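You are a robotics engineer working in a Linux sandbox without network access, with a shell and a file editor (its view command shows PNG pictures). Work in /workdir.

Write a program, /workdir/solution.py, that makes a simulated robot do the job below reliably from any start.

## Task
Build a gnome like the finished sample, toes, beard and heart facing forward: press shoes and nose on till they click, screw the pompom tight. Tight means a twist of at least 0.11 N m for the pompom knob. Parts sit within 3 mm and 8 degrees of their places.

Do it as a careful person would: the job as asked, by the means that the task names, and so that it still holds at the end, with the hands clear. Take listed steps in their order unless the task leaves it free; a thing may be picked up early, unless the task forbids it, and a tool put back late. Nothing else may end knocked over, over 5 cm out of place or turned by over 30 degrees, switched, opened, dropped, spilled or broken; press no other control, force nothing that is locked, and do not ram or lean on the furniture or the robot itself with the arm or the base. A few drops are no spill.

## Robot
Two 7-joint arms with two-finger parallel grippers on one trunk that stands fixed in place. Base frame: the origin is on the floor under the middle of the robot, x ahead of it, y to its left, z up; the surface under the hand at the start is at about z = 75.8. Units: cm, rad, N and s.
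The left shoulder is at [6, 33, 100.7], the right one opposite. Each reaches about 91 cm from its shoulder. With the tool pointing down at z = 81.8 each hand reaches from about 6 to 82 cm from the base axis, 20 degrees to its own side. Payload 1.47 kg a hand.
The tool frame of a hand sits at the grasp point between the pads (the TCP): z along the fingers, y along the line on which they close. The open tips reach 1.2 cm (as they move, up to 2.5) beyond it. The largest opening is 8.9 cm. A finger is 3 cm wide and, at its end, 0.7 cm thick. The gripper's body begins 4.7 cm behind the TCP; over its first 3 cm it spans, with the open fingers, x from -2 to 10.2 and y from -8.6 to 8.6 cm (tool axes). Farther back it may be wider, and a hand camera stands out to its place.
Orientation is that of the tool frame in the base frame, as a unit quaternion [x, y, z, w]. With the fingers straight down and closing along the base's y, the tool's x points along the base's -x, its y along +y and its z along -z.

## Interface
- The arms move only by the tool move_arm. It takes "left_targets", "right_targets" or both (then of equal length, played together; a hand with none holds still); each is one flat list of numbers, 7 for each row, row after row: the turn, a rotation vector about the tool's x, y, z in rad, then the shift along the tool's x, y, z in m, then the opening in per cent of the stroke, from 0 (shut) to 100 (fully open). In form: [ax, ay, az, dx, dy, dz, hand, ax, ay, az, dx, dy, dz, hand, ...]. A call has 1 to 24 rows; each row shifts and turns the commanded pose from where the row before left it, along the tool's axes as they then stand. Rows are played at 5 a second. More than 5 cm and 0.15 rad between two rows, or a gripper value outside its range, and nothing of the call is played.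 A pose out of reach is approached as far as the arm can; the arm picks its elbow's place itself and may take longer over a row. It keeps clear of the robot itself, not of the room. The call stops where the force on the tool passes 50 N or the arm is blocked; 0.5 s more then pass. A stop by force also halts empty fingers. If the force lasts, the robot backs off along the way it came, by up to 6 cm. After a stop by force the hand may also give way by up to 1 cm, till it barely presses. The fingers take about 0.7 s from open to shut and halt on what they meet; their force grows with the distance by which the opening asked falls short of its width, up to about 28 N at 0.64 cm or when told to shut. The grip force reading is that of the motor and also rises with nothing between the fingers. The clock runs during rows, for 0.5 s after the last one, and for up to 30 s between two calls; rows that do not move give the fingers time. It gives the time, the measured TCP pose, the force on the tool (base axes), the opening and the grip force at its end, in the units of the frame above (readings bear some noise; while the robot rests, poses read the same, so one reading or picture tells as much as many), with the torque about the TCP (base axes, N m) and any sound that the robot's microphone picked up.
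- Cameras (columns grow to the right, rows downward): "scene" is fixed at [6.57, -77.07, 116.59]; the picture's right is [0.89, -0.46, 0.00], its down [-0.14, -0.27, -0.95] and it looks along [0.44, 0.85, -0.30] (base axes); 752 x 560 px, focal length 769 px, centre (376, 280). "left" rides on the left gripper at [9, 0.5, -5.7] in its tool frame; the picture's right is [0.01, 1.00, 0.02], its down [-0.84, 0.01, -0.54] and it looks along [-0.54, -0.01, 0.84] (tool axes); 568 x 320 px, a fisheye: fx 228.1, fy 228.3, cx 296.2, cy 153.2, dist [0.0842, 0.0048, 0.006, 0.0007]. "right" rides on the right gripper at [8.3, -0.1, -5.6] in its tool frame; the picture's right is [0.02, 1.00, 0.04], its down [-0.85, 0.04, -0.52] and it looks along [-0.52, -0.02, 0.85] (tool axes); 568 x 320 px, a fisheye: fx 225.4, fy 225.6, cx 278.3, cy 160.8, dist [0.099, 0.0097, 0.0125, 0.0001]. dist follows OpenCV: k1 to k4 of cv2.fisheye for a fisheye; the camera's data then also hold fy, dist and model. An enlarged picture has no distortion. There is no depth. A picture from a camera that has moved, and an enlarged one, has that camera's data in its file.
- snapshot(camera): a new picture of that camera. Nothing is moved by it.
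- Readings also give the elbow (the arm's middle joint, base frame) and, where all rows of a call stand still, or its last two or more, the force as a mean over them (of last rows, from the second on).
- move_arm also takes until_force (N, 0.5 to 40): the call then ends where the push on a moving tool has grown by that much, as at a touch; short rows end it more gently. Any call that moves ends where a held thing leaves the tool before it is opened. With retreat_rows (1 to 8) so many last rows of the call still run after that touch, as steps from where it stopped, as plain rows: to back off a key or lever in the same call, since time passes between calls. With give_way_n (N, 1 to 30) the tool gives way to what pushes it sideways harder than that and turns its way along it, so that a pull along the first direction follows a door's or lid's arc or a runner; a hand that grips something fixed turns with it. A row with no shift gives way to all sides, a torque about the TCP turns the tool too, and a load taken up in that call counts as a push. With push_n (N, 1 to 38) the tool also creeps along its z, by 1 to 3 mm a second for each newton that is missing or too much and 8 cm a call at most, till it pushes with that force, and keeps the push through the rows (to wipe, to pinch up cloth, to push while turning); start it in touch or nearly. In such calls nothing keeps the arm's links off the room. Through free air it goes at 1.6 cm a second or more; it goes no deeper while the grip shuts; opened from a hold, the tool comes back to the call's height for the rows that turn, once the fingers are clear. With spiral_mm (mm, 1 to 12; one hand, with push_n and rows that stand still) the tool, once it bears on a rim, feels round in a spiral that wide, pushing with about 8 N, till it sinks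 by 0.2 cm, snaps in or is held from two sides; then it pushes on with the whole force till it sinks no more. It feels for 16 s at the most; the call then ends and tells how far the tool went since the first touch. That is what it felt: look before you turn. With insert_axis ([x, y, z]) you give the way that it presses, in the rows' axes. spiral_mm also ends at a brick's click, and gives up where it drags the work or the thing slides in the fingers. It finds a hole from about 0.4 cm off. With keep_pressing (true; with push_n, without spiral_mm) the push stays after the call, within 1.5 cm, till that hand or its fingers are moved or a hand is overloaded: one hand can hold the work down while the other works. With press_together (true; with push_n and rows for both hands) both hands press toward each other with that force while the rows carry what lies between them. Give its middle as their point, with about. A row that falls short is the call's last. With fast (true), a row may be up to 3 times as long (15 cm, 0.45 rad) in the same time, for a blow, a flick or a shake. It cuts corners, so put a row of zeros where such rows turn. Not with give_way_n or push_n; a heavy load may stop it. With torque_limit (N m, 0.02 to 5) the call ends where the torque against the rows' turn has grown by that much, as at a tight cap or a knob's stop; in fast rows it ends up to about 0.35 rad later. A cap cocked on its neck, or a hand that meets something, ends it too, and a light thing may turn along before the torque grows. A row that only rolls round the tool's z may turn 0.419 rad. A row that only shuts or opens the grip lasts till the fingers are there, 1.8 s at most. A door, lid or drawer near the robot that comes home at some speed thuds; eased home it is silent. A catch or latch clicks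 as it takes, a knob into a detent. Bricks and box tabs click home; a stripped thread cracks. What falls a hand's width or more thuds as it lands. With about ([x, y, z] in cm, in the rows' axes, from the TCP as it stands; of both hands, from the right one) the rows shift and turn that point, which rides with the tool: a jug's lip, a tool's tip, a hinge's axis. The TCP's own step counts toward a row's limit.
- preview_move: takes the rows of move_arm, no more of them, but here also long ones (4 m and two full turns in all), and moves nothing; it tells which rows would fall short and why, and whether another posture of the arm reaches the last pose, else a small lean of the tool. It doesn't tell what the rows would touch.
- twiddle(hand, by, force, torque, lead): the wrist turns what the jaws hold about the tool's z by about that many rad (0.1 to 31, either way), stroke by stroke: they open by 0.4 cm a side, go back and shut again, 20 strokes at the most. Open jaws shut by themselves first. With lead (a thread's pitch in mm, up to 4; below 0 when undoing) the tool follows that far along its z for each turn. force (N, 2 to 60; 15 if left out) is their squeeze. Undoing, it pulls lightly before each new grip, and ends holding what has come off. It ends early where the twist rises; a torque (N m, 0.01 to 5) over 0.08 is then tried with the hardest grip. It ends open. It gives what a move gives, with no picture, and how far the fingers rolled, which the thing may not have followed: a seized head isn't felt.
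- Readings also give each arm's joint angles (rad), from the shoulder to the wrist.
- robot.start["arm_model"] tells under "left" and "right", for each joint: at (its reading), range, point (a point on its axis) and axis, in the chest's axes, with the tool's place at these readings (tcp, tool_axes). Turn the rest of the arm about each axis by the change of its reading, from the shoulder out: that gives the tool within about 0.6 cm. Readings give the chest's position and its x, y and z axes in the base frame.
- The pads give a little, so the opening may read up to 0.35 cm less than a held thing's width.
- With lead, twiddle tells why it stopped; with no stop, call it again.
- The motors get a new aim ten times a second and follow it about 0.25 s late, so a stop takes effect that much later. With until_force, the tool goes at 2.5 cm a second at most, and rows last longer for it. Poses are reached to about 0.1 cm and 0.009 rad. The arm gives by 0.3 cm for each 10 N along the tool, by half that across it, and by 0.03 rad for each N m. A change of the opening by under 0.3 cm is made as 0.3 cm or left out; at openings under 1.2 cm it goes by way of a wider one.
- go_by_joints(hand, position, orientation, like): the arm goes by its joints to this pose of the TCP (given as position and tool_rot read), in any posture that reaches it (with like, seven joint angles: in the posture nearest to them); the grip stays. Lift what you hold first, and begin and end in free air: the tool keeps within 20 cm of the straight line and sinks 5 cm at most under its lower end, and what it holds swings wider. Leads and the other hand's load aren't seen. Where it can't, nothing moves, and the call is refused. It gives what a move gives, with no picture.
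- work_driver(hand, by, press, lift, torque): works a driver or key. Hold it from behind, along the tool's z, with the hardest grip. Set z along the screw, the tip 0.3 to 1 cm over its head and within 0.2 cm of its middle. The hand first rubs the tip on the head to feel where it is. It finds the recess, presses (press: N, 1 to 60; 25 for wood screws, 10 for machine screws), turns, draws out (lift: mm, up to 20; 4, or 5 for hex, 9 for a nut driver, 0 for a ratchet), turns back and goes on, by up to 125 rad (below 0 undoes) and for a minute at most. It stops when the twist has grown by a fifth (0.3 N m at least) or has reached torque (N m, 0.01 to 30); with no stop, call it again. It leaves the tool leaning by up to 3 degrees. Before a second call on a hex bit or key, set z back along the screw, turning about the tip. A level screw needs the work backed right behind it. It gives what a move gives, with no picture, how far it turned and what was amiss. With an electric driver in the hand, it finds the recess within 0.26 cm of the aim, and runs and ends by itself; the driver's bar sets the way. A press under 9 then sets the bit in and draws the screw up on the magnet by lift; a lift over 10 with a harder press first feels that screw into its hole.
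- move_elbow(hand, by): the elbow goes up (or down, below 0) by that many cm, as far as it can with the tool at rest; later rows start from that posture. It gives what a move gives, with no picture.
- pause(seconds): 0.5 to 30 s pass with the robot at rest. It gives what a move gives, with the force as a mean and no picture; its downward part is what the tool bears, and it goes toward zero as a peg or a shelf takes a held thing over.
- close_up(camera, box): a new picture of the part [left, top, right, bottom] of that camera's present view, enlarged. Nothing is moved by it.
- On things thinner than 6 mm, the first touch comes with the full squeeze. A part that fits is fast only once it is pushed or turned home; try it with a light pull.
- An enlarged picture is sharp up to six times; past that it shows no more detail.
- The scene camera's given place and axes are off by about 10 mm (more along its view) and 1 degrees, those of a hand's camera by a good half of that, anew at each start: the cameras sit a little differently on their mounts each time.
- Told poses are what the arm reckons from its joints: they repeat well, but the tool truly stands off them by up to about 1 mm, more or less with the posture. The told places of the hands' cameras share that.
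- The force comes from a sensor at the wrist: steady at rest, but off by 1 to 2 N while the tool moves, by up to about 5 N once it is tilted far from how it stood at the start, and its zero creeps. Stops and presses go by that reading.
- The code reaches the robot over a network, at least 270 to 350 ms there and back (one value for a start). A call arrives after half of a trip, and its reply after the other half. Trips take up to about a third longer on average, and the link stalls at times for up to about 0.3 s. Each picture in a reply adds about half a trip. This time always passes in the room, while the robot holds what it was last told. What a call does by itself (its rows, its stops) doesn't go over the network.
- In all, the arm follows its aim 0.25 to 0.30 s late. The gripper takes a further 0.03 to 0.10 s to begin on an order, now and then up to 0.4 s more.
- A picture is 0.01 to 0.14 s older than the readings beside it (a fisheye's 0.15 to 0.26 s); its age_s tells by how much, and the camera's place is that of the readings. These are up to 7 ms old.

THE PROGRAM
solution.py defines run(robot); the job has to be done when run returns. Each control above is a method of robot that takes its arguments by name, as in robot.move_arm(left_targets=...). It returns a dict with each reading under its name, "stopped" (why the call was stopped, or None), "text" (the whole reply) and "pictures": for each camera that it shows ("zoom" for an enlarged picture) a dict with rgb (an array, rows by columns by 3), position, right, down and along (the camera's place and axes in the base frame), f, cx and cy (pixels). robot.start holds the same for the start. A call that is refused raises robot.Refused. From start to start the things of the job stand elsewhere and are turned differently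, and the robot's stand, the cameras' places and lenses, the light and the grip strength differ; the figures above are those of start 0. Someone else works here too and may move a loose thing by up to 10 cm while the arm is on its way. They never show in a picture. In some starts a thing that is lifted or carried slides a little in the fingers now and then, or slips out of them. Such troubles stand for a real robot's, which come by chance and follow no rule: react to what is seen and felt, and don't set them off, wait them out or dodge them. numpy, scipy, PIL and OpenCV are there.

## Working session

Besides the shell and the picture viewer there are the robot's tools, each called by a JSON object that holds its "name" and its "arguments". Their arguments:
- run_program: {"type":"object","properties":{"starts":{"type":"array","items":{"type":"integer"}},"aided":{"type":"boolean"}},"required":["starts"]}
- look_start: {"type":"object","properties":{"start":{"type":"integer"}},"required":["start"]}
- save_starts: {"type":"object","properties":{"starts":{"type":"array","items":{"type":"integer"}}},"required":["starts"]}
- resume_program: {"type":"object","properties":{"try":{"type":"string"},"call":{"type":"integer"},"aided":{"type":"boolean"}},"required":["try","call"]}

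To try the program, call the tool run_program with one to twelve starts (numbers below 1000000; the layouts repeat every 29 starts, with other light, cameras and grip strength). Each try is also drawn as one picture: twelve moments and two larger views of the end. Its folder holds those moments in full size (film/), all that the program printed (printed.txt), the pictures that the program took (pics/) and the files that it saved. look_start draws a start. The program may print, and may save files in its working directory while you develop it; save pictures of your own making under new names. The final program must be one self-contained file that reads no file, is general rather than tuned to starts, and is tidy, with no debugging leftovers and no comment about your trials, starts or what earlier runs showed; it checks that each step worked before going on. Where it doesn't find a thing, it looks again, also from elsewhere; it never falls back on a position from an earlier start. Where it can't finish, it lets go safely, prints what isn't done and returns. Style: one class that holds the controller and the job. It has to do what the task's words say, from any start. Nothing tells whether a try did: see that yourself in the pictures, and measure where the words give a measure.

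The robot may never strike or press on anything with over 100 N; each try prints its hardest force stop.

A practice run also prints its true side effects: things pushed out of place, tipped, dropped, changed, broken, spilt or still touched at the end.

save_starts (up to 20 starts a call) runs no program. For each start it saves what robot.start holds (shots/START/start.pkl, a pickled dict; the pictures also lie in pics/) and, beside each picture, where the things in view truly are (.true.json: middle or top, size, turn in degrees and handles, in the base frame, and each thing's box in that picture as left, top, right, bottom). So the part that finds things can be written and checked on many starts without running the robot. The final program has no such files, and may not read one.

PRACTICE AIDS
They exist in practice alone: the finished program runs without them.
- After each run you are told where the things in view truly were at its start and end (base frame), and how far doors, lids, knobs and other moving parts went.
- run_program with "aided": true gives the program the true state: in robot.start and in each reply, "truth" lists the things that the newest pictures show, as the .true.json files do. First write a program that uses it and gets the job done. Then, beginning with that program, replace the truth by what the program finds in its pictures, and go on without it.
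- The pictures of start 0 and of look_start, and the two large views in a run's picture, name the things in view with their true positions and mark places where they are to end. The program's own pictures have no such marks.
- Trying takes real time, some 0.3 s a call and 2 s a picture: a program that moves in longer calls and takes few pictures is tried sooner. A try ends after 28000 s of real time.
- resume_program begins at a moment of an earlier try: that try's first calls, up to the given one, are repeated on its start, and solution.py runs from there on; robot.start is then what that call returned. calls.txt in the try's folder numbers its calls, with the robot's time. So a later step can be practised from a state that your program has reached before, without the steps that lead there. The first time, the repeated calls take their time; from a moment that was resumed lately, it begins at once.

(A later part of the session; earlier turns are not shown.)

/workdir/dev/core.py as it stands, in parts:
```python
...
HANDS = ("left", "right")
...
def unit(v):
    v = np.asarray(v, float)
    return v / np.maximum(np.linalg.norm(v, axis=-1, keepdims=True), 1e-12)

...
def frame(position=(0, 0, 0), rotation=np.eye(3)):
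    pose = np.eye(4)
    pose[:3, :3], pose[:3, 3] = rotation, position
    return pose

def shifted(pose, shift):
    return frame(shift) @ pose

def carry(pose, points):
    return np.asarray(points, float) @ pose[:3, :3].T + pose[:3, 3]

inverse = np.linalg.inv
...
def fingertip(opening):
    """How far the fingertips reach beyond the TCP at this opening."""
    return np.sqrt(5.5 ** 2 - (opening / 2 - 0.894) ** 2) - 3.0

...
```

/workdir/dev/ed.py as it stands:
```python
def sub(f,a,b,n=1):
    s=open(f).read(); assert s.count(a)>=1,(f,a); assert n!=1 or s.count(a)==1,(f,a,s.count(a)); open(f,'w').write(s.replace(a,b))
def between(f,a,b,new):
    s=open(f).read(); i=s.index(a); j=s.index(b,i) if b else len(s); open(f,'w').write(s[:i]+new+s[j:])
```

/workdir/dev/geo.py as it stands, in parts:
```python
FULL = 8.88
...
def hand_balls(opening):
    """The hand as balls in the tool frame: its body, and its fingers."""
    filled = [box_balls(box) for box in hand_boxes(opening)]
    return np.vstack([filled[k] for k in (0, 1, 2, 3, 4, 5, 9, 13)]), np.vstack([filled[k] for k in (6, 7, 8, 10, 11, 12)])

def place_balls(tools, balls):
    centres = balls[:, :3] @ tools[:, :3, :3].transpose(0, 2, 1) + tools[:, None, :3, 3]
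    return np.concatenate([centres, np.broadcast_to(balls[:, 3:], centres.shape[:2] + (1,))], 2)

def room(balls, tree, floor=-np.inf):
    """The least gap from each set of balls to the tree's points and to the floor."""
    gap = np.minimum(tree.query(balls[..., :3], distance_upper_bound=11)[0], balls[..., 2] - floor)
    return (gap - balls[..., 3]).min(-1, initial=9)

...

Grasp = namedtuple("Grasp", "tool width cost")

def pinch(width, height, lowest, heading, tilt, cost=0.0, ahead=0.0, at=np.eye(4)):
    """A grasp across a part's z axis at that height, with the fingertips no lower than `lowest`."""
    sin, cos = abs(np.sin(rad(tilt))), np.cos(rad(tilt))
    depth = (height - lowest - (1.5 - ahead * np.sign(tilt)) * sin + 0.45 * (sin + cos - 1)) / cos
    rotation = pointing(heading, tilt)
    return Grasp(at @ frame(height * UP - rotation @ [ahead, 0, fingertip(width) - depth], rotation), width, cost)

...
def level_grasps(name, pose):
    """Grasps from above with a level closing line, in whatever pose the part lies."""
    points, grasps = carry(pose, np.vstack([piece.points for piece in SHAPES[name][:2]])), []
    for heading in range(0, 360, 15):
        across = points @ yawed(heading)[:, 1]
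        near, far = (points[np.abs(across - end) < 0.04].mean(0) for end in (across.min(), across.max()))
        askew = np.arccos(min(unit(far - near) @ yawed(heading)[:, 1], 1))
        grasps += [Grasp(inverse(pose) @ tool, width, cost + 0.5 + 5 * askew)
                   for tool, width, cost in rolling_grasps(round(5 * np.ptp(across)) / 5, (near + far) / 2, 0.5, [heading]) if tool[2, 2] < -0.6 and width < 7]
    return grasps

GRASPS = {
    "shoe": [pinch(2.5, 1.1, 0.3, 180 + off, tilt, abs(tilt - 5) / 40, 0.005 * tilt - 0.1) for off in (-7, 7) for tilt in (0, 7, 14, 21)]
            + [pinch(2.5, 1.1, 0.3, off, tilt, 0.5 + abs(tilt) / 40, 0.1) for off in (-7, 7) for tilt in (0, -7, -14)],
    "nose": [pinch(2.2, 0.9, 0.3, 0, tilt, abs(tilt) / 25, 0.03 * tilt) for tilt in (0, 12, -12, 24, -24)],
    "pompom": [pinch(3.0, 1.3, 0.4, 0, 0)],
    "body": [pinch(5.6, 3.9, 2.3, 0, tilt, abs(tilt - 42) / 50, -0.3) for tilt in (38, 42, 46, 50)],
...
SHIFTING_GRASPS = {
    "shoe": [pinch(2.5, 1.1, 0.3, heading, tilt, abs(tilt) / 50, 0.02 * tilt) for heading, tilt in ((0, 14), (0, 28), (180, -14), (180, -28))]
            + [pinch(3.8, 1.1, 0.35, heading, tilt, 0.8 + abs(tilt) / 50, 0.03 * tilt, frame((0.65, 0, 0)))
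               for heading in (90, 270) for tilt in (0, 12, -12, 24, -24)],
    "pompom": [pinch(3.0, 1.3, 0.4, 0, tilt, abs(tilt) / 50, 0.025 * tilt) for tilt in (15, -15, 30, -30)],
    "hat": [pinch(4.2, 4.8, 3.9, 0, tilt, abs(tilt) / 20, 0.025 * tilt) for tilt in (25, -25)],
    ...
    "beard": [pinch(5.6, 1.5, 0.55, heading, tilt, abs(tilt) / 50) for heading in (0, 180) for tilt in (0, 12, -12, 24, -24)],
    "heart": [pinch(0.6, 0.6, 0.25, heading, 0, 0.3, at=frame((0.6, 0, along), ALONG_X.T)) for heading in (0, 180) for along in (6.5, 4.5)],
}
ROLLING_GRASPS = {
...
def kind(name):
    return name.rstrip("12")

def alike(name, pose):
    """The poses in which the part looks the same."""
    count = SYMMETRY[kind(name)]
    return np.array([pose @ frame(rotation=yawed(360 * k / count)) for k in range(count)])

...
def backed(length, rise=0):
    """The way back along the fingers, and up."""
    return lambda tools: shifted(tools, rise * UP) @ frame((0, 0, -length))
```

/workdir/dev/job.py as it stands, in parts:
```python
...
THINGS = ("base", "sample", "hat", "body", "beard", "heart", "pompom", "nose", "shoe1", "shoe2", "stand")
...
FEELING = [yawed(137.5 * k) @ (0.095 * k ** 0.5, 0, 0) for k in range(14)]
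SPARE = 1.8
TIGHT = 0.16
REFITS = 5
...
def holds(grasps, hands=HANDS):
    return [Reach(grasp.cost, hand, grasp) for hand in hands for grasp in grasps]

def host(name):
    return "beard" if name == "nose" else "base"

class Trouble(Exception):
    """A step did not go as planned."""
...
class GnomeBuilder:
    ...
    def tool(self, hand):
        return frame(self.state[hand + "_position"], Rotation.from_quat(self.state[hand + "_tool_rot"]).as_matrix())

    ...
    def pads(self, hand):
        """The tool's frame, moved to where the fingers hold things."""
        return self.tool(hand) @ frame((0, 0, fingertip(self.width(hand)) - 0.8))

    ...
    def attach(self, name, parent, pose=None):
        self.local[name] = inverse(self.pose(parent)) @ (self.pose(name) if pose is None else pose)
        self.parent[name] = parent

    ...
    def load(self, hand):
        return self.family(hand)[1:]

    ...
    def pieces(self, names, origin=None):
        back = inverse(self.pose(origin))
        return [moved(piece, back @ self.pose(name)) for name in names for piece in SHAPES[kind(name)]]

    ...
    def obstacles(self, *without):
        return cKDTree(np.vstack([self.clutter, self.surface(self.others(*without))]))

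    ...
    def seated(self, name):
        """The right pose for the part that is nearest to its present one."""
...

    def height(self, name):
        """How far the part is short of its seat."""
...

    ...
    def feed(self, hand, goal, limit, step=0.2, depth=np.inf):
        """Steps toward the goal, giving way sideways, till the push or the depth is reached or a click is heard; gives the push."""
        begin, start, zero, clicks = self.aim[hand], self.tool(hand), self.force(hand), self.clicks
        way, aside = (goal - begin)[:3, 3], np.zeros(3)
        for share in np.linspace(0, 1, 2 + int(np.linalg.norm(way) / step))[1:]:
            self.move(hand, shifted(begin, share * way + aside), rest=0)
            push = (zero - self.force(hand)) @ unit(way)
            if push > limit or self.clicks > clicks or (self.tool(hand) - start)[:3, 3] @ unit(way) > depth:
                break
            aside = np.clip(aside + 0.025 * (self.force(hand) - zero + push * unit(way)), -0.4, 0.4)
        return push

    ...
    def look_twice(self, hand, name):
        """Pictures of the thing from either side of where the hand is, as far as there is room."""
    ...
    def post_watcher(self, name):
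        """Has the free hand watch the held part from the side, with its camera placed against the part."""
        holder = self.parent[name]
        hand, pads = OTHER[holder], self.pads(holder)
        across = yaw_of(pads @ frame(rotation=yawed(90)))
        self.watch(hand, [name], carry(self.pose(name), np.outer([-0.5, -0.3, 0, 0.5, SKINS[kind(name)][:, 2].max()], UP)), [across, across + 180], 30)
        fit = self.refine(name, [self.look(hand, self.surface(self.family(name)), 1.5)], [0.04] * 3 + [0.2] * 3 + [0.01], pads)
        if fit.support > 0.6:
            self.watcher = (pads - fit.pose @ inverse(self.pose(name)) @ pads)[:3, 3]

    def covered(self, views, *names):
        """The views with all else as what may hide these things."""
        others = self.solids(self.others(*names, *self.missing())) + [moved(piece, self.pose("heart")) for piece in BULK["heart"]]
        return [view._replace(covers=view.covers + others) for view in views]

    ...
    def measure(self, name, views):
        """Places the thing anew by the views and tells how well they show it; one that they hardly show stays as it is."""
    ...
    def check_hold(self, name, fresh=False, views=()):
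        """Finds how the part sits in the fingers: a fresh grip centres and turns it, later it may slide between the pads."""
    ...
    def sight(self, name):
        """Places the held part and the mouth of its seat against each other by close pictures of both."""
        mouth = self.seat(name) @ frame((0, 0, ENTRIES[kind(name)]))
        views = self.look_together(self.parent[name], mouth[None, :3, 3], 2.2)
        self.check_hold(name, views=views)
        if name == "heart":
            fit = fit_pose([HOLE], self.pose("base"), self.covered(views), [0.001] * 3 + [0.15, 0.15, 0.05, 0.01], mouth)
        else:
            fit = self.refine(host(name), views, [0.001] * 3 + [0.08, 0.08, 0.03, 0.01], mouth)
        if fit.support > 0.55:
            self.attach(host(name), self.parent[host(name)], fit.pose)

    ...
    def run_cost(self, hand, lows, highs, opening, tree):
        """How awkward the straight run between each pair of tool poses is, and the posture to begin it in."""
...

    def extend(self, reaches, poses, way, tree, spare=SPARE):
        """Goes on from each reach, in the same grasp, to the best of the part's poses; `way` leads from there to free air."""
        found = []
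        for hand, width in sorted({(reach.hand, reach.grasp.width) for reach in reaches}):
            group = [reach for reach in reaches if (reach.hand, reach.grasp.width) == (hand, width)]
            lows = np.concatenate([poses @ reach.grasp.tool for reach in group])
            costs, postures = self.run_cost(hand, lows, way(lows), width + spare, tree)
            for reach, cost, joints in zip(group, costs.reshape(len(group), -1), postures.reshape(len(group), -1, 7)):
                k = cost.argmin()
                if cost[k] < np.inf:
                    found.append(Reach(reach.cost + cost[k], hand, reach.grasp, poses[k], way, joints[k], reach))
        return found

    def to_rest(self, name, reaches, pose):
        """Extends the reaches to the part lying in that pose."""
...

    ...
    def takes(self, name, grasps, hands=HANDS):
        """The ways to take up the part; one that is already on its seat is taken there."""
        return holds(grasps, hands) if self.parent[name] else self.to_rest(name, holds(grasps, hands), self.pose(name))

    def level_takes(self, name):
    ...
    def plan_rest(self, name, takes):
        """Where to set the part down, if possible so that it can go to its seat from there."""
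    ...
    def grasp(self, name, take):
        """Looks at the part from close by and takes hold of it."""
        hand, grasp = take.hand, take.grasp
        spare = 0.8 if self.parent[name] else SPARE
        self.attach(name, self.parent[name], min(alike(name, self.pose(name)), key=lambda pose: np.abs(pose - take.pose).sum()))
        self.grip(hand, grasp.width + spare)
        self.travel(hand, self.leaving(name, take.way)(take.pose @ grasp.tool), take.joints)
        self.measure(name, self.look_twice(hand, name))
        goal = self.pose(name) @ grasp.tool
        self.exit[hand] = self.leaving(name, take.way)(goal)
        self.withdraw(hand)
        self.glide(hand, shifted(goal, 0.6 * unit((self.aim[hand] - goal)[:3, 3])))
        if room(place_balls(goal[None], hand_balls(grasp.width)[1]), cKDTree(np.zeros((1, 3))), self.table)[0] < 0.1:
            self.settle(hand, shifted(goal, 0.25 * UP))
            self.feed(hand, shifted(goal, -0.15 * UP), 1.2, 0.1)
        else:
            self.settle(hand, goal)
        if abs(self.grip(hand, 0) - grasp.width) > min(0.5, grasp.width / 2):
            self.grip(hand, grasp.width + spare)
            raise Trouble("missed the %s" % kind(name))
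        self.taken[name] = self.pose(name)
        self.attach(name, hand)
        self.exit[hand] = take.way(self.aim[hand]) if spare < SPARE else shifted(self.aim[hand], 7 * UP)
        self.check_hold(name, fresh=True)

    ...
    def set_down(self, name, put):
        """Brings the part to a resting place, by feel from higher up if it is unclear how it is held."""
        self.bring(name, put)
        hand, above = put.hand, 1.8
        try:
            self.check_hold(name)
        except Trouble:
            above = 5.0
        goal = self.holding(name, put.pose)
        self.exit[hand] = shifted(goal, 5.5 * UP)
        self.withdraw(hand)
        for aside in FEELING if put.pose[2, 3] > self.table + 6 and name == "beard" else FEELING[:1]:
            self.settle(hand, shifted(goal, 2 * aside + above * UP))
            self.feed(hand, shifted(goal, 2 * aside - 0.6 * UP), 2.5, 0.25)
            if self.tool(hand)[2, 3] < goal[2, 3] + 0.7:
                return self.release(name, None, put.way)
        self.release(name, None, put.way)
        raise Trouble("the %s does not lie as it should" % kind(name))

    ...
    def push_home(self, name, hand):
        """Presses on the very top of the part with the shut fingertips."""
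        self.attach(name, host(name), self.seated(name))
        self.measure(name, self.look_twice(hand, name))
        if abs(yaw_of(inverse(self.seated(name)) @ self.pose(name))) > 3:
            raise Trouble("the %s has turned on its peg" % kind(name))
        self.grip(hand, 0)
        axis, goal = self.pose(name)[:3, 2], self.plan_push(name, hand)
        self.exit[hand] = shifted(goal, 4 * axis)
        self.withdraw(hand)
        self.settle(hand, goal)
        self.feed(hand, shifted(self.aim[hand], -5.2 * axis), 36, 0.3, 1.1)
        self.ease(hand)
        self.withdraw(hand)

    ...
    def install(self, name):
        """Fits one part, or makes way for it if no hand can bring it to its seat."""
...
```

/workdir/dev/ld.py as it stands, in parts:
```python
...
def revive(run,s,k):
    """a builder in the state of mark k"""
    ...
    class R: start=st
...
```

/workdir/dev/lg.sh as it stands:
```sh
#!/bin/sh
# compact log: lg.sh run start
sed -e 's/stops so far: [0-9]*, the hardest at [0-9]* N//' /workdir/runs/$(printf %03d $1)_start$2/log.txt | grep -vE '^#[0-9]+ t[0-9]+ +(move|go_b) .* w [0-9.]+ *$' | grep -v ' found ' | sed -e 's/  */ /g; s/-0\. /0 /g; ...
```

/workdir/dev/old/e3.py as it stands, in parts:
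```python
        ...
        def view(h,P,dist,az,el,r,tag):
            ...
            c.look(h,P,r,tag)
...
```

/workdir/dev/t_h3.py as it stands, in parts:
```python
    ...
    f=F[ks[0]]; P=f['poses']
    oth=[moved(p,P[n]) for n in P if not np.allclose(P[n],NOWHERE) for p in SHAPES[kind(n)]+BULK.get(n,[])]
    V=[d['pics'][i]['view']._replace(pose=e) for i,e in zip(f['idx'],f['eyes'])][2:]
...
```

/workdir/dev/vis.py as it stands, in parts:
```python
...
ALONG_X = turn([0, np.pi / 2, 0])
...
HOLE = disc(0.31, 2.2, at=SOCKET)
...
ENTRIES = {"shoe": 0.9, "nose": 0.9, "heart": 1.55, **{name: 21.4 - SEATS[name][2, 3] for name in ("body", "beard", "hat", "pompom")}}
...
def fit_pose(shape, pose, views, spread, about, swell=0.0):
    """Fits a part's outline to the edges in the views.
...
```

```bash
cd /workdir/dev && sed -i "s/if not np.allclose(P\[n\],NOWHERE) for p in SHAPES\[kind(n)\]+BULK.get(n,\[\])\]/if n!='base' and not np.allclose(P[n],NOWHERE) for p in SHAPES[kind(n)]]/" t_h3.py && OMP_NUM_THREADS=1 python t_h3.py; cat det.py | sed -n 1,132p
```

```text
411 [-0.01 -0.07 -0.03  1.  ] dev [0.   0.01 0.   0.   0.01 0.  ] sup [1. 1. 1. 1. 1. 1.] 0.04s
412 [0.05 0.04 0.03 1.  ] dev [0.   0.34 0.77 0.   0.8  0.05] sup [1.   0.58 0.32 1.   0.22 1.  ] 0.04s
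414 [-0.03  0.11 -0.05  1.  ] dev [0.   0.04 0.02 0.01 0.03 0.02] sup [1.   0.97 0.97 1.   0.97 0.97] 0.04s
423 [-0.21  0.29  0.04  0.78] dev [0.   0.15 0.02 0.01 0.47 0.3 ] sup [0.78 0.58 0.78 0.78 0.52 0.52] 0.04s
424 [-0.21  0.16 -0.13  1.  ] dev [0.   0.01 0.01 0.64 0.01 0.  ] sup [1.   1.   1.   0.39 1.   1.  ] 0.04s
425 [ 0.2  -0.3   0.08  0.65] dev [0.47 0.49 0.47 0.   0.47 0.41] sup [0.64 0.61 0.64 0.65 0.64 0.58] 0.04s
426 [0.05 0.29 0.06 1.  ] dev [0.   0.   0.   0.01 1.13 0.01] sup [1.   1.   1.   1.   0.32 1.  ] 0.04s
427 [-0.36 -0.13  0.1   1.  ] dev [0.   0.01 0.01 0.   0.28 0.66] sup [1.   1.   1.   1.   0.68 0.53] 0.04s
428 [-0.04  0.1  -0.04  0.97] dev [0.02 0.   0.18 0.05 0.02 0.05] sup [0.95 0.97 0.78 0.95 0.95 0.89] 0.04s
382 [-0.04 -0.04 -0.03  1.  ] dev [0.   0.59 0.01 0.   0.15 0.01] sup [1.   0.33 1.   1.   0.61 1.  ] 0.04s
383 [0.17 0.19 0.05 0.79] dev [0.04 0.04 0.32 0.   0.92 0.63] sup [0.76 0.76 0.53 0.79 0.24 0.33] 0.03s
384 [-0.06 -0.15 -0.01  0.97] dev [0.   0.43 0.01 0.43 0.   0.01] sup [0.97 0.44 0.97 0.44 0.97 0.97] 0.03s
385 [-0.06  0.14 -0.03  0.97] dev [0.   0.01 0.01 0.02 0.42 0.04] sup [0.97 0.97 0.97 0.97 0.64 0.97] 0.04s
387 [0.02 0.09 0.05 1.  ] dev [0.   0.01 0.   0.59 0.64 0.  ] sup [1.   1.   1.   0.16 0.24 1.  ] 0.04s
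388 [-0.01 -0.1  -0.02  1.  ] dev [0.   0.01 0.01 0.01 0.01 0.01] sup [1. 1. 1. 1. 1. 1.] 0.03s
389 [-0.27 -0.03  0.02  1.  ] dev [0.   0.95 0.02 0.62 0.   0.01] sup [1.   0.47 1.   0.32 1.   1.  ] 0.04s
390 [-0.05  0.07 -0.02  0.97] dev [0.   0.   0.01 0.63 0.   0.01] sup [0.97 0.97 0.97 0.25 0.97 0.97] 0.04s
391 [ 0.17 -0.07  0.01  1.  ] dev [0.   0.01 0.45 0.49 0.46 0.41] sup [1.   1.   0.78 0.47 0.78 0.5 ] 0.04s
393 [ 0.11 -0.09  0.08  1.  ] dev [0.   0.   0.01 0.44 0.68 0.  ] sup [1.   1.   1.   0.78 0.67 1.  ] 0.03s
CELL = 0.4
TALL = 16
GRID = np.stack(np.meshgrid(np.arange(15, 100, CELL), np.arange(-62, 70, CELL), indexing="ij"), -1)
Look = namedtuple("Look", "mark merit patches")
LOOKS = {
    "base": Look((0, 0, 2.2), 0.12, [(6.5, 7.3, 9.5, 0.95, 0.03, -0.17)]),
    "sample": Look((0, 0, 2.2), 0.08, [(6.5, 7.3, 9.5, 0.7, 0.1, -0.1)]),
    "hat": Look((0, 0, 2.0), 0.17, [(2.5, 3.2, 4.4, 0.8, 0.48, 0.15)]),
    "body": Look((0, 0, 5.5), 0.11, [(2.6, 3.1, 4.4, 0.7, 0.0, 0.0)]),
    "beard": Look((0, 0, 2.6), 0.08, [(0.2, 0.9, 2.5, -1.0, 0.1, -0.1), (2.6, 3.1, 4.4, 0.5, -0.08, 0.06)]),
    "heart": Look((0, 0, 10.4), 0.22, [(1.3, 2.1, 3.0, 0.9, 1.05, 0.25)]),
    "pompom": Look((0, 0, 1.3), 0.25, [(1.3, 1.7, 2.7, 0.95, -0.03, -0.02)]),
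    "nose": Look((0, 0, 0.9), 0.25, [(0.9, 1.3, 2.3, 0.95, 0.08, -0.15)]),
    "shoe": Look((0.6, 0, 1.0), 0.14, [(1.2, 1.9, 2.9, 0.4, 0.32, -0.22)]),
}
RESTS = {"beard": [frame((0, 0, 6.8))], "heart": LYING["heart"]}

def paint(image, view, pieces, value, border):
    for piece in pieces:
        ahead = piece.points[(piece.points - view.pose[:3, 3]) @ view.pose[:3, 2] > 1]
        if len(ahead):
            hull = cv2.convexHull(np.rint(np.clip(project(view, ahead), -9999, 9999)).astype(np.int32))
            cv2.fillConvexPoly(image, hull, value)
            cv2.polylines(image, [hull], True, value, border)
    return image

def tones(view):
    """Brightness, redness and blueness on a log scale; NaN where the view is covered."""
    red, green, blue = cv2.split(np.log(cv2.GaussianBlur(view.rgb.astype(np.float32), (0, 0), 1.5) + 8))
    return paint(cv2.merge([np.maximum(red, 4), red - green, blue - green]), view, view.covers, [np.nan] * 3, 5)

def layer(views, images, height, grid=GRID):
    """What each image shows at the grid's points at that height; NaN where it does not see them."""
    points = np.dstack([grid, np.full(grid.shape[:2], height)])
    return np.array([cv2.remap(image, np.clip(project(view, points), -9, 9999).astype(np.float32), None, cv2.INTER_NEAREST, borderValue=[np.nan] * 3)
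                     for view, image in zip(views, images)])

def blobs(views, patches, height):
    """The places where the views agree on such patches at that height, with their scores, the likeliest first."""
    stack = layer(views, map(tones, views), height)
    count = np.isfinite(stack).sum(0)
    seen = (count >= 2).astype(np.float32)
    agreed = np.nan_to_num(np.take_along_axis(np.sort(stack, 0), np.maximum(count - 1, 0)[None] // 2, 0)[0])
    score = seen[..., 0] * np.minimum(count[..., 0] / 4, 1) ** 0.3
    for inner, gap, outer, *contrast in patches:
        reach = int(outer / CELL)
        distance = CELL * np.hypot(*np.mgrid[-reach:reach + 1, -reach:reach + 1])
        means, scatter = [], 0
        for kernel, weight in (distance <= inner, 0.5), ((distance >= gap) & (distance <= outer), 2):
            share, first, second = (cv2.filter2D(seen * agreed ** power, -1, kernel / kernel.sum()) for power in range(3))
            means.append(first / np.maximum(share, 0.01))
            scatter = scatter + weight * np.abs(second / np.maximum(share, 0.01) - means[-1] ** 2) @ [1, 3, 3] + (1 - share[..., 0]) ** 3
        found, wanted = (means[0] - means[1]) * [1, 2, 2], np.array(contrast) * [1, 2, 2]
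        match = found @ wanted / (wanted @ wanted)
        stray = ((found - match[..., None] * wanted) ** 2).sum(-1)
        score = score * (np.tanh(np.maximum(match, 0)) / np.sqrt(1 + 6 * (scatter + stray) / (wanted @ wanted))) ** (1 / len(patches))
    peaks = (score == ndimage.maximum_filter(score, 2 * reach + 1)) & (score > 0.18)
    return sorted(zip(score[peaks], np.c_[GRID[peaks], np.full(peaks.sum(), height)]), key=lambda peak: -peak[0])

def evidence(views, shape, pose, reach=0.3):
    """How much of the outline lies on edges where the pose is best shifted over the table within that reach; and that pose."""
    shifts = np.array([(x, y, 0) for x, y in product(np.linspace(-0.7, 0.7, 15) * reach, repeat=2)])
    pieces, scores = [moved(piece, pose) for piece in shape], np.zeros(len(shifts))
    for view in views:
        points, normals = seen_outline(view, pieces, 0.12)
        strength = ndimage.maximum_filter1d(edge_strength(view, points, normals, reach), 1 + 2 * round(3 / reach))
        columns = np.rint(20 + shifts @ normals.T * 20 / reach).astype(int)
        scores += (strength / (strength + 20) - 0.3)[np.arange(len(points)), columns].sum(1)
    return scores.max(), shifted(pose, shifts[scores.argmax()])

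def likeliest(views, shape, poses, reach=0.3):
    return [pose for _, pose in sorted((evidence(views, shape, pose, reach) for pose in poses), key=lambda entry: -entry[0])]

def facing(views, point):
    """The views that show the point, the closest first."""
    seeing = [view for view in views if inside(view, project(view, point), 30) and not hidden(view.pose[:3, 3], point[None], view.covers)[0]]
    return sorted(seeing, key=lambda view: np.linalg.norm(view.pose[:3, 3] - point) / view.f)

def recognise(views, name, shape, rest, point):
    """The fit of the part in that resting pose with its mark at the point, turned as suits the views best."""
    views = facing(views, point)[:5]
    pose = shifted(rest, point - carry(rest, LOOKS[kind(name)].mark))
    if len(views) < 2:
        return Fit(pose, 0, 0, 0)
    turning = SYMMETRY[kind(name)] < 3 or abs(rest[2, 2]) < 0.99
    if turning:
        pose = likeliest(views[:4], shape, [frame(point, yawed(yaw)) @ shifted(pose, -point) for yaw in range(0, 360, 6)], 0.9)[0]
    return fit_pose(shape, pose, views, [0.001, 0.001, 0.1 if turning else 0.001, 0.35, 0.35, 0.1, 0.01], frame(point))

def recognise_lying(views, name, shape, point):
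    """The best fit of a part near the point among all the ways in which it can lie."""
    poses, middle = [], MIDDLES[name]
    for rest in LYING[name]:
        step = 360 if SYMMETRY[name] > 2 and abs(rest[2, 2]) > 0.999 else 5 if name == "heart" else 12
        poses += [frame(point, yawed(yaw)) @ shifted(rest, -carry(rest, middle) * [1, 1, 0]) for yaw in range(0, 360, step)]
    rough = likeliest(views, shape, poses, 3.0)[0]
    poses = likeliest(views, shape, [shifted(pose, (carry(rough, middle) - point) * [1, 1, 0]) for pose in poses], 0.9)
    plain = [pose for pose in poses if abs(pose[2, 2]) > 0.999]
    fits = [fit_pose(shape, pose, views, [0.1] * 3 + [0.2] * 3 + [0.01], frame(carry(pose, middle))) for pose in poses[:8]]
    fits += [fit_pose(shape, pose, views, [0.01, 0.01, 0.1] + [0.2] * 3 + [0.01], frame(carry(pose, middle))) for pose in plain[:2]]
    return max(fits, key=lambda fit: fit.length * (fit.support - 0.6 + 0.01 * (fit.pose[2, 2] > 0.999)))

def carve(views, known, table, bench):
    """Points in the low things that lie about besides the known pieces: what most views show warmer or brighter than the bench."""
    grid, heights, masks = GRID[::2, ::2], table + np.arange(1, 5.6, 0.75), []
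    for view in views:
        image = tones(view)
        bare = layer([view], [image], table, bench[None])[0, 0]
        bare = bare[np.isfinite(bare[:, 0])]
        bright, red, blue = cv2.split(image - np.median(bare, 0) if len(bare) > 10 else image * np.nan)
        mask = ((red - blue > 0.2) | (red > 0.25) | (bright > 0.6) & (blue < 0.13)) & (image[..., 0] > 4.1)
        masks.append(paint(np.where(np.isnan(bright), bright, mask), view, known, 0.4, 9))
    stack = np.array([layer(views, masks, height, grid) for height in heights])
    count = np.isfinite(stack).sum(1)
    level, *cell = np.nonzero(np.minimum.accumulate((count >= 2) & (np.nansum(stack, 1) > 0.7 * count)))
    return np.c_[grid[tuple(cell)], heights[level]]

def outskirts(places, table):
    """Points that wall off the table far from these places, where tall things may stand."""
    grid = GRID[::8, ::8].reshape(-1, 2)
    away = cKDTree(places).query(grid)[0] * (grid[:, 0] > places[:, 0].min())
    return np.array([(*cell, table + height) for cell, distance in zip(grid, away) if distance > 19
                     for height in (np.linspace(3, TALL, 5) if distance < 23 else [TALL])])

def mat_edge(view, table):
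    """How far ahead the blue cutting mat begins; the parts lie in front of it."""
    bright, red, blue = np.moveaxis(layer([view], [tones(view)], table)[0], -1, 0)
    lane = np.isfinite(bright) & (np.abs(GRID[..., 1] - view.pose[1, 3]) < 12)
    bluish = lane & (bright > 4) & (blue > np.nanpercentile(blue, 30) + 0.12)
    rows = ndimage.uniform_filter1d(bluish.sum(1) / np.maximum(lane.sum(1), 1), 9) > 0.3
    return GRID[rows, 0, 0].min(initial=85)
```

```bash
cd /workdir/dev && cp job.py old/job_r39.py && cat > e15.py <<'EOF'
from ed import *
f='job.py'
sub(f,'''            fit = fit_pose([HOLE], self.pose("base"), self.covered(views), [0.001] * 3 + [0.15, 0.15, 0.05, 0.01], mouth)
''','''            views = [view._replace(covers=view.covers + self.pieces(THINGS[1:])) for view in views]
            fit = max((fit_pose([HOLE], shifted(self.pose("base"), 2 * aside), views, [0.001] * 3 + [0.3, 0.3, 0.15, 0.01], mouth)
                       for aside in FEELING), key=lambda fit: fit.support)
''')
sub(f,'''        if fit.support > 0.6:
            self.watcher = (pads - fit.pose @ inverse(self.pose(name)) @ pads)[:3, 3]
''','''        if fit.support > 0.6:
            offset = (pads - fit.pose @ inverse(self.pose(name)) @ pads)[:3, 3]
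            self.watcher = offset * min(0.25 / np.linalg.norm(offset), 1)
            slide = pads[:3, [0, 2]] @ ((self.watcher - offset) @ pads[:3, [0, 2]])
            self.attach(name, holder, shifted(self.pose(name), slide))
''')
sub(f,'''"""Has the free hand watch the held part from the side, with its camera placed against the part."""''',
'''"""Has the free hand watch the held part from the side; a small offset is its camera's, the rest is a slide of the part."""''')
sub(f,'''(self.tool(hand) - start)[:3, 3] @ unit(way) > depth''','''(start - self.tool(hand))[2, 3] > depth''')
sub(f,'''        self.attach(name, host(name), self.seated(name))
        self.measure(name, self.look_twice(hand, name))
''','''        self.attach(name, host(name), self.seated(name))
        if name == "nose":
            self.check_hold("beard")
        self.measure(name, self.look_twice(hand, name))
''')
sub(f,'''            self.check_hold(name)
            pose, hand = self.pose(name), self.parent[name]
''','''            self.check_hold(name)
            if self.height(name) > ENTRIES[kind(name)]:
                raise Trouble("the %s has slid in the fingers" % kind(name))
            pose, hand = self.pose(name), self.parent[name]
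''')
sub('geo.py','''    "heart": [pinch(0.6, 0.6, 0.25, heading, 0, 0.3, at=frame((0.6, 0, along), ALONG_X.T)) for heading in (0, 180) for along in (6.5, 4.5)],
''','''    "heart": [pinch(0.6, 0.6, 0.25, heading, tilt, (7.5 - along) ** 2 / 20 + abs(tilt) / 40, 0.03 * tilt, frame((0.6, 0, along), ALONG_X.T))
              for heading, tilt, along in product((0, 180), (0, 35, -35), (6.5, 4.5, 3, 1.5))],
''')
EOF
python e15.py && sed -n 60,90p ld.py && cat > t_425.py <<'EOF'
exec(open('ld.py').read())
d=load(39,425); print([m[0] for m in d['marks']])
c=revive(39,425,len(d['marks'])-1)
c=c[0] if isinstance(c,tuple) else c
print(c.pose('heart').round(2))
G=SHIFTING_GRASPS['heart']
for t in c.takes('heart',G): print(t.hand,round(t.cost,2),t.grasp.tool[:3,3],t.grasp.tool[:3,2])
p=c.plan_rest('heart',c.takes('heart',G)); print(p.cost,p.pose[:3,3])
g=GRASPS['heart'][0]; print(g.tool.round(2))
for g in G[4:12:4]: print(g.tool.round(2), carry(g.tool,np.array([[1.5,0,fingertip(.6)],[-1.5,0,fingertip(.6)]])))
EOF
OMP_NUM_THREADS=1 python t_425.py
```

```text
        if a<=n<=b:
            h=arg.get('hand') or ('left' if 'left_targets' in arg else 'right'); R=Rotation.from_quat(r[h+'_tool_rot']).as_matrix()
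            print(n,'t%.0f'%r['t'],c[:4],h[0],np.array(r[h+'_position']),'z',R[:,2].round(2),'F',r[h+'_contact_force'],'w',r[h+'_grip_width'],r[h+'_grasp_force'],r.get('heard') or '',(r['stopped'] or '')[:50])
def story(d,names,tol=0.25,ytol=2.5):
    """changes of the true places over the pictures"""
    last={}
    for p in d['pics']:
        o=''
        for t in p['truth'] or []:
            k=KEYS.get(t['name'])
            if k in names and 'size' in t:
                if k not in last or np.linalg.norm(np.subtract(t['centre'],last[k]['centre']))>tol or abs((t['yaw']-last[k]['yaw']+180)%360-180)>ytol:
                    last[k]=t; o+=' %s%s %.0f'%(k,t['centre'],t['yaw'])
        if o: print(p['tag'],o)
def revive(run,s,k):
    """a builder in the state of mark k"""
    import os; d=load(run,s); n,blob=d['marks'][k]; st=pickle.load(open(f'/workdir/shots/{s%29}/start.pkl','rb'))
    r=[r for m,c,a,r in d['log'] if m<=n][-1]; st['chest position']=r['chest position']
    class R: start=st
    c=GnomeBuilder(R); c.state=r; c.__dict__.update(pickle.loads(blob)); return c,d
def misses(d,k,gain=1.2,size=800):
    f,shape,views=fit_case(d,k); dbg={}; fit=fit_pose(shape,f['fit'][0],views,[.002]*3+[.02]*3+[.01],None,f['fit'][1],dbg); i=0; ims=[]
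    for v,(P,N) in zip(views,dbg['keep']):
        z=size/568; im=cv2.resize(bright(v.rgb,gain),None,fx=z,fy=z)
        for p,g,t in zip(project(v,P),dbg['good'][i:],dbg['top'][i:]):
            cv2.circle(im,tuple(np.rint(((p+.5)*z-.5)*16).astype(int).tolist()),14,(0,255,0) if g else (255,0,0) if t>4 else (0,80,255),-1,cv2.LINE_AA,4)
        i+=len(P); ims.append(im)
    return ims
[98, 181, 373, 438, 561, 633, 815, 887, 960, 1032]
[[-0.02 -0.65  0.76 30.34]
 [ 0.02  0.76  0.65 -6.12]
 [-1.    0.03 -0.   76.25]
 [ 0.    0.    0.    1.  ]]Traceback (most recent call last):
  File "/workdir/dev/t_425.py", line 8, in <module>
    p=c.plan_rest('heart',c.takes('heart',G)); print(p.cost,p.pose[:3,3])
  File "/workdir/solution.py", line 1353, in plan_rest
    places = places[tree.query(places[:, :3, 3] + UP)[0] > np.ptp(SKINS[kind(name)][:, 0]) / 2 + 1.5]
                              ^^^^^^^^^^^^^^^^^^^^^^^^^^^^^^^
  File "/workdir/solution.py", line 1372, in plan_righting
    return (give.cost if give else np.inf) + (self.seat_cost("pompom") if name == "hat" else 0)
        ^^^^^^^^^^^^^^^^^^^^^^^^^^^^^^^^^^^^^^^^^^^^^^^^^^^^^
Trouble: no hand can move the heart
```

```bash
cd /workdir/dev && cat > t_425.py <<'EOF'
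exec(open('ld.py').read())
c,d=revive(39,425,-1)
G=SHIFTING_GRASPS['heart']; tree=c.obstacles('heart'); way=backed(2,5.5)
print(c.table,len(c.clutter), np.sort(np.linalg.norm(c.clutter-[32,-4,76],axis=1))[:3])
for g in G[:12]:
    low=alike('heart',c.pose('heart'))@g.tool
    low=low[low[:,2,2]<0]; high=way(low)
    body,fing=hand_balls(round(g.width+SPARE,1))
    print(low[0,:3,3],low[0,:3,2],'fing',[room(place_balls(t,fing),tree,c.table-.8).round(2)[0] for t in (low,high)],'body',[room(place_balls(t,body),tree,c.table).round(2)[0] for t in (low,high)],[c.run_cost(h,low,high,g.width+SPARE,tree)[0].round(1)[0] for h in HANDS])
EOF
OMP_NUM_THREADS=1 python t_425.py | sed 's/np.float64//g'; grep -n "def hand_boxes" -A14 core.py
```

```text
75.55599514149408 6185 [11.62 11.67 12.1 ]
[35.34 -1.95 78.36] [-0.02  0.02 -1.  ] fing [(-0.37), (0.66)] body [(-1.0), (1.09)] [(inf), (inf)]
[33.82 -3.25 78.36] [-0.02  0.02 -1.  ] fing [(-0.32), (1.52)] body [(-0.77), (1.71)] [(inf), (inf)]
[32.67 -4.22 78.37] [-0.02  0.02 -1.  ] fing [(-0.36), (2.55)] body [(-0.45), (2.7)] [(inf), (inf)]
[31.53 -5.19 78.37] [-0.02  0.02 -1.  ] fing [(0.01), (3.42)] body [(0.76), (3.52)] [(inf), (inf)]
[35.07 -2.2  78.6 ] [ 0.42  0.39 -0.82] fing [(-0.35), (1.04)] body [(-0.2), (2.83)] [(inf), (inf)]
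[33.54 -3.49 78.6 ] [ 0.42  0.39 -0.82] fing [(-0.32), (2.1)] body [(1.37), (4.19)] [(inf), (inf)]
[32.4  -4.46 78.6 ] [ 0.42  0.39 -0.82] fing [(-0.28), (3.12)] body [(2.65), (5.42)] [(inf), (inf)]
[31.25 -5.43 78.61] [ 0.42  0.39 -0.82] fing [(-0.11), (3.85)] body [(2.7), (6.74)] [(inf), (inf)]
[35.63 -1.72 78.6 ] [-0.45 -0.36 -0.82] fing [(-0.28), (0.66)] body [(-0.27), (2.97)] [(inf), (inf)]
[34.1  -3.01 78.6 ] [-0.45 -0.36 -0.82] fing [(-0.36), (0.6)] body [(-0.89), (2.11)] [(inf), (inf)]
[32.96 -3.98 78.6 ] [-0.45 -0.36 -0.82] fing [(-0.26), (0.62)] body [(-1.19), (1.47)] [(inf), (inf)]
[31.81 -4.95 78.61] [-0.45 -0.36 -0.82] fing [(0.04), (1.41)] body [(-1.15), (1.12)] [(inf), (inf)]
119:def hand_boxes(opening):
120-    """The hand as rounded boxes in the tool frame: centre, half sizes, radius."""
121-    tip, y = fingertip(opening), opening / 2
122-    boxes = [(0, 0, -7, 1.4, 4.4, 1.5, 0.8), (0, 0, -10.5, 1.9, 4.2, 1.5, 1), (0, 0, -14, 1.7, 3, 1.5, 2),
123-             (-4.4, 0, -10, 1.25, 1.4, 2, 0), (9.2, 0, -8.2, 0.2, 0.4, 0.2, 1.6), (6, 0, -10.7, 2, 0.3, 1, 0.5)]
124-    for side in (-1, 1):
125-        boxes += [(0, side * (y + 0.33), tip - 1.9, 1.5, 0.33, 1.9, 0), (0, side * (y + 0.9), tip - 2.9, 0.85, 0.4, 2, 0),
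126-                  (0, side * (y + 1), tip - 5.2, 0.7, 0.2, 0.6, 0.7), (0, side * (4.2 + 0.62 * y), -5.4 - 0.4 * y, 0.1, 0.8, 0.8, 0.8)]
127-    return np.array(boxes)
128-
129-def arm_balls(tool, points, axes, side):
130-    """The arm's links as balls (x, y, z, radius), the wrist's first."""
131-    flange = [tool[:, :3, 3] - back * tool[:, :3, 2] for back in (17.5, 21, 24.7, 27)]
132-    centres = flange + [(flange[2] + points[:, 5]) / 2] + [points[:, 5] + side * k * axes[:, 4] for k in range(0, 31, 5)]
133-    centres += [points[:, 3], (points[:, 3] + points[:, 1]) / 2, points[:, 1], points[:, 1] - 11 * UP, points[:, 1] - 22 * UP]
```

```bash
cd /workdir/dev && cat > e15b.py <<'EOF'
from ed import *
f='job.py'
sub(f,'SPARE = 1.8\n','')
sub('geo.py','Grasp = namedtuple("Grasp", "tool width cost")','Grasp = namedtuple("Grasp", "tool width cost spare", defaults=[1.8])')
sub('geo.py','for tool, width, cost in rolling_grasps','for tool, width, cost, _ in rolling_grasps')
sub(f,'way, tree, spare=SPARE):','way, tree, spare=FULL):')
sub(f,'''        found = []
        for hand, width in sorted({(reach.hand, reach.grasp.width) for reach in reaches}):
            group = [reach for reach in reaches if (reach.hand, reach.grasp.width) == (hand, width)]
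''','''        found, groups = [], {}
        for reach in reaches:
            groups.setdefault((reach.hand, reach.grasp.width + min(spare, reach.grasp.spare)), []).append(reach)
        for (hand, opening), group in groups.items():
''')
sub(f,'way(lows), width + spare, tree)','way(lows), opening, tree)')
sub(f,'''        """The ways to take up the part; one that is already on its seat is taken there."""
        return holds(grasps, hands) if self.parent[name] else self.to_rest(name, holds(grasps, hands), self.pose(name))
''','''        """The ways to take up the part, with the fingers hardly open where there is no room; one on its seat is taken there."""
        wide, narrow = holds(grasps, hands), holds([grasp._replace(spare=0.8) for grasp in grasps], hands)
        if self.parent[name]:
            return narrow
        return self.to_rest(name, wide, self.pose(name)) or self.to_rest(name, narrow, self.pose(name))
''')
sub(f,'''        hand, grasp = take.hand, take.grasp
        spare = 0.8 if self.parent[name] else SPARE
        self.attach(name, self.parent[name], min(''','''        hand, grasp, parent = take.hand, take.grasp, self.parent[name]
        self.attach(name, parent, min(''')
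sub(f,'grasp.width + spare)','grasp.width + grasp.spare)',2)
sub(f,'if spare < SPARE else','if parent else')
EOF
python e15b.py; grep -n SPARE *.py | grep -v '^e[0-9]'; cat > t_425.py <<'EOF'
exec(open('ld.py').read())
import time
c,d=revive(39,425,-1)
G=GRASPS['heart']+SHIFTING_GRASPS['heart']; t0=time.time()
for t in c.takes('heart',G): print(t.hand,round(t.cost,2),t.grasp.tool[:3,3],t.grasp.tool[:3,2])
p=c.plan_rest('heart',c.takes('heart',G)); print(p.cost,p.pose[:3,3],time.time()-t0)
EOF
OMP_NUM_THREADS=1 python t_425.py
```

```text
t_340.py:5:    low=t.pose@t.grasp.tool; b=place_balls(low[None],hand_balls(round(t.grasp.width+SPARE,1))[1])
t_425.py:8:    body,fing=hand_balls(round(g.width+SPARE,1))
t_425.py:9:    print(low[0,:3,3],low[0,:3,2],'fing',[room(place_balls(t,fing),tree,c.table-.8).round(2)[0] for t in (low,high)],'body',[room(place_balls(t,body),tree,c.table).round(2)[0] for t in (low,high)],[c.run_cost(h,low,high,g.width+SPARE,tree)[0].round(1)[0] for h in HANDS])
left 4.34 [-2.12  0.    1.5 ] [ 1.  0. -0.]
left 4.25 [-2.36  0.    1.13] [0.82 0.   0.57]
left 4.34 [-2.12  0.    1.5 ] [ 1.  0. -0.]
left 4.28 [-2.36  0.    1.13] [ 0.82 -0.    0.57]
right 4.31 [-2.12  0.    1.5 ] [ 1.  0. -0.]
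right 5.01 [-2.36  0.    1.13] [ 0.82 -0.    0.57]
4.534058462165776 [ 45.   -43.94  76.16] 6.254830598831177
```

```bash
cd /workdir/dev && cat mkres.py; cat > x6.py <<'EOF'
def go(c):
    c.install('heart'); c.install('heart'); print(c.done)
EOF
python mkres.py 39 425 7 x6.py
```

```text
# mkres.py RUN START MARK script.py : solution.py that revives the builder at that mark (resume at the printed call); script defines go(c)
import sys,pickle,glob,base64,numpy as np
run,s,k=map(int,sys.argv[1:4]); d=pickle.load(open(f'/workdir/runs/{run:03d}_start{s}/data.pkl','rb')); n,blob=d['marks'][k]
st=pickle.load(open(f'/workdir/shots/{s%29}/start.pkl','rb'))
lens=d.get('lens') or {h:{k:v for k,v in st['pictures'][h].items() if k!='rgb'} for h in ('left','right')}
src=''.join(open(f'/workdir/dev/{f}.py').read() for f in 'core vis geo det job aid drops drop'.split())
src+='\nimport base64\nSAVED=pickle.loads(base64.b64decode(%r))\n'%base64.b64encode(pickle.dumps((pickle.loads(blob),lens,d['truth'])))+open(sys.argv[4]).read()+'''
def run(robot):
    state,lens,truth=SAVED
    robot.start['pictures']={h:dict(l,rgb=np.zeros((320,568,3),np.uint8)) for h,l in lens.items()}; robot.start['truth']=truth
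    c=Drop(robot); c.__dict__.update(state); c.n=%d; c.drops={}
    try: go(c)
    except SystemError as e: print(e)
    finally: c.say('end'); c.save()
'''%n
open('/workdir/solution.py','w').write(src); print('resume at',n,[m[0] for m in d['marks']])
resume at 887 [98, 181, 373, 438, 561, 633, 815, 887, 960, 1032]
```

{"name": "resume_program", "arguments": {"try": "039_start425", "call": 887, "aided": true}}

```text
start 425: the program ran to its end; ended at 1582 s after 121 calls; force stops 0; side effects: none; picture: runs/040_start425/film.png
truly, at the start (base frame, cm): log slice base middle [40.2, -8.3, 86.3], turned -152.0 degrees; gnome body middle [45.5, -41.3, 78.9], turned -177.0 degrees; gnome beard middle [44.1, 12.3, 81.5], turned -97.0 degrees; gnome hat middle [35.8, -30.5, 80.0], turned -170.0 degrees; heart pick middle [25.2, 16.0, 76.2], turned 132.0 degrees; gnome shoe middle [30.7, 3.8, 76.6], turned 132.0 degrees; gnome shoe middle [36.0, 11.5, 76.6], turned -122.0 degrees; gnome nose middle [31.6, -19.8, 76.6], turned -50.0 degrees; pompom knob middle [44.1, -26.3, 76.9], turned 29.0 degrees; small wooden heart middle [55.5, -6.4, 76.5], turned 88.0 degrees; loose rose head middle [60.2, -18.6, 77.8], turned -58.0 degrees; loose rose head middle [58.3, -29.2, 77.8], turned -107.0 degrees; finished sample gnome middle [42.8, 31.1, 87.1], turned -76.0 degrees; small wooden heart middle [65.6, -6.0, 76.5], turned 98.0 degrees; hot glue stick middle [63.2, -0.5, 76.4], turned 127.0 degrees; drying stand middle [44.4, 9.8, 79.7], turned -83.0 degrees
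truly, at the end (base frame, cm): log slice base middle [40.4, -8.3, 86.3], turned -150.0 degrees; gnome body middle [40.6, -8.3, 81.1], turned 82.0 degrees; gnome beard middle [40.3, -7.8, 83.5], turned -150.0 degrees; gnome hat middle [35.8, -30.5, 80.0], turned -170.0 degrees; heart pick middle [35.1, -10.3, 82.1], turned 31.0 degrees; gnome shoe middle [36.2, -4.8, 78.8], turned -151.0 degrees; gnome shoe middle [39.7, -2.8, 78.8], turned -153.0 degrees; gnome nose middle [38.5, -4.7, 85.9], turned 30.0 degrees; pompom knob middle [44.1, -26.3, 76.9], turned 29.0 degrees; finished sample gnome middle [42.8, 31.1, 87.1], turned -76.0 degrees; heat tool switch middle [46.1, 54.4, 81.1], slid to -0.0 (shut 0.0, open 1.3); sample sign middle [30.1, 30.7, 77.6], turned -116.0 degrees; craft heat tool middle [47.7, 51.9, 78.3], turned -57.0 degrees; silicone finger cap middle [53.8, 57.8, 77.4], turned 99.0 degrees; spare floral wire middle [55.6, -50.2, 76.0]
truly, parts that move: heat tool switch slides from 0 (shut) to 13 (open) mm: -0 at the start, -0 to -0 on the way, -0 at the end
{'beard', 'body', 'heart', 'shoe2', 'shoe1', 'nose'}
```

```bash
cd /workdir/dev && cat > x6.py <<'EOF'
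def go(c):
    c.install('heart'); print(c.done)
EOF
python mkres.py 39 425 5 x6.py
```

```text
resume at 633 [98, 181, 373, 438, 561, 633, 815, 887, 960, 1032]
```

{"name": "resume_program", "arguments": {"try": "039_start425", "call": 633, "aided": true}}

```text
start 425: the program ran to its end; ended at 1086 s after 79 calls; force stops 0; side effects: none; picture: runs/041_start425/film.png
truly, at the start (base frame, cm): log slice base middle [40.2, -8.3, 86.3], turned -152.0 degrees; gnome body middle [45.5, -41.3, 78.9], turned -177.0 degrees; gnome beard middle [44.1, 12.3, 81.5], turned -97.0 degrees; gnome hat middle [35.8, -30.5, 80.0], turned -170.0 degrees; heart pick middle [25.2, 16.0, 76.2], turned 132.0 degrees; gnome shoe middle [30.7, 3.8, 76.6], turned 132.0 degrees; gnome shoe middle [36.0, 11.5, 76.6], turned -122.0 degrees; gnome nose middle [31.6, -19.8, 76.6], turned -50.0 degrees; pompom knob middle [44.1, -26.3, 76.9], turned 29.0 degrees; small wooden heart middle [55.5, -6.4, 76.5], turned 88.0 degrees; loose rose head middle [60.2, -18.6, 77.8], turned -58.0 degrees; loose rose head middle [58.3, -29.2, 77.8], turned -107.0 degrees; finished sample gnome middle [42.8, 31.1, 87.1], turned -76.0 degrees; small wooden heart middle [65.6, -6.0, 76.5], turned 98.0 degrees; hot glue stick middle [63.2, -0.5, 76.4], turned 127.0 degrees; drying stand middle [44.4, 9.8, 79.7], turned -83.0 degrees
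truly, at the end (base frame, cm): log slice base middle [40.2, -8.4, 86.3], turned -151.0 degrees; gnome body middle [40.4, -8.5, 81.1], turned 80.0 degrees; gnome beard middle [40.1, -8.0, 83.5], turned -151.0 degrees; gnome hat middle [35.8, -30.5, 80.0], turned -170.0 degrees; heart pick middle [34.9, -10.6, 82.1], turned -150.0 degrees; gnome shoe middle [36.1, -4.9, 78.8], turned -151.0 degrees; gnome shoe middle [39.6, -2.9, 78.8], turned -153.0 degrees; gnome nose middle [38.5, -4.9, 85.9], turned 29.0 degrees; pompom knob middle [44.1, -26.3, 76.9], turned 29.0 degrees; finished sample gnome middle [42.8, 31.1, 87.1], turned -76.0 degrees; heat tool switch middle [46.1, 54.4, 81.1], slid to -0.0 (shut 0.0, open 1.3); sample sign middle [30.1, 30.7, 77.6], turned -116.0 degrees; craft heat tool middle [47.7, 51.9, 78.3], turned -57.0 degrees; silicone finger cap middle [53.8, 57.8, 77.4], turned 99.0 degrees; spare floral wire middle [55.6, -50.2, 76.0]
truly, parts that move: heat tool switch slides from 0 (shut) to 13 (open) mm: -0 at the start, -0 to -0 on the way, -0 at the end
{'nose', 'heart', 'shoe2', 'shoe1', 'body', 'beard'}
```

```bash
cd /workdir/dev && ./lg.sh 41 425 | cut -c1-150 | head -24; cat > x6.py <<'EOF'
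def go(c):
    c.install('nose'); print(c.done)
EOF
python mkres.py 39 418 3 x6.py
```

```text
#633 t967 == heart
#643 t983 fit0 heart None [20.8 12.06 76.19] -142.6 d [-0.05 0.07 -0.1] [0 0.3 0] sup 1.00 len 30 err [0.1 0 0] 175
#647 t990 grip r [25.93 16.65 78.49] F [-0.8, -1.3, 0.4] tw -0.01 w 0.6 G 27.3 tilt -35
#648 t990 fit1 heart right [20.83 12.03 76.19] -141.8 d [0 0.04 0] [0.2 0 0] sup 0.99 len 10 err [0.1 0 0] 176
#650 t994 fit2 base None [40.39 -8.43 75.52] 119.6 d [0 0 0.] [0 0 -0.] sup 0.00 len 0 err [0.2 0 -0.1] 1
#651 t994 fit3 hat None [35.81 -30.46 75.61] 0.0 d [0 0 0.] [0 0 0.] sup 0.00 len 0 err [0 0 0.]
#657 t1009 fit4 heart right [34.94 -10.31 82.13] -59.8 d [-0.1 -0.08 0.03] [-0.5 0.9 0.4] sup 0.92 len 10 err [0.1 -0.1 0] -180
#662 t1015 fit5 base None [40.41 -8.53 75.63] 119.5 d [-0.1 0.04 0.1] [-0.1 0 -0.1] sup 0.84 len 118 err [0.2 -0.2 0] 1
#664 t1019 -- watcher
#669 t1026 fit6 heart right [35.02 -10.41 78.65] -60.7 d [-0.01 0.01 0.07] [0.6 -0.9 -0.3] sup 0.93 len 19 err [-0.1 0 0.1] -180
#669 t1026 shift [0.1 -0.05 -0.08]
#673 t1026 fit7 heart right [35.1 -10.5 78.57] -60.4 d [0.12 0.03 0] [0.3 -1.1 -0.1] sup 0.94 len 34 err [0 0 0.] -179
#679 t1036 feed 0.20:0 0.39:1 0.63:0 0.86:-0 0.92:0 h 0.94
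#681 t1036 fit8 heart right [35.09 -10.35 77.1] -60.6 d [0.06 0 -0.04] [-0.1 -0.4 -0.2] sup 0.95 len 26 err [0.1 0 0] -180
#689 t1046 feed 0.25:-0 0.48:-0 0.57:-0 0.81:-0 0.95:2 0.96:6 0.97:12 h -0.04
#696 t1059 inspect
#712 t1086 fit9 base None [40.39 -8.42 75.54] 119.6 d [0.05 0.08 -0.03] [-0.1 0 0.1] sup 0.73 len 240 err [0.2 0 0] 1
#712 t1086 fit10 body base [40.42 -8.45 77.68] 74.7 d [-0.02 -0.03 -0.06] [0 0 0.] sup 0.97 len 16 err [0 0 -0.1]
#712 t1086 fit11 beard base [40.43 -8.42 84.33] 118.7 d [-0.01 -0.04 -0.01] [0 -0.3 -0.2] sup 0.87 len 90 err [0.1 0.1 0] -0
#712 t1086 fit12 nose beard [38.95 -5.74 85.81] -130.2 d [0.04 0.04 -0.04] [0 0 0.] sup 0.92 len 14 err [0 0 -0.1]
#712 t1086 fit13 heart base [35.04 -10.29 76.2] -60.7 d [0 0.02 0.01] [2.2 1.5 -0.3] sup 0.93 len 42 err [0 0.1 0] 179
#712 t1086 fit14 shoe1 base [36.38 -5.42 77.73] 119.3 d [0 0 -0.01] [0 0 0.7] sup 0.93 len 27 err [0 0.1 0] 0
#712 t1086 fit15 shoe2 base [39.85 -3.44 77.74] 116.7 d [0 0.01 0] [0 0 0.5] sup 0.94 len 27 err [0 0 -0.] -0
#712 t1086 end
resume at 315 [101, 181, 250, 315, 527]
```

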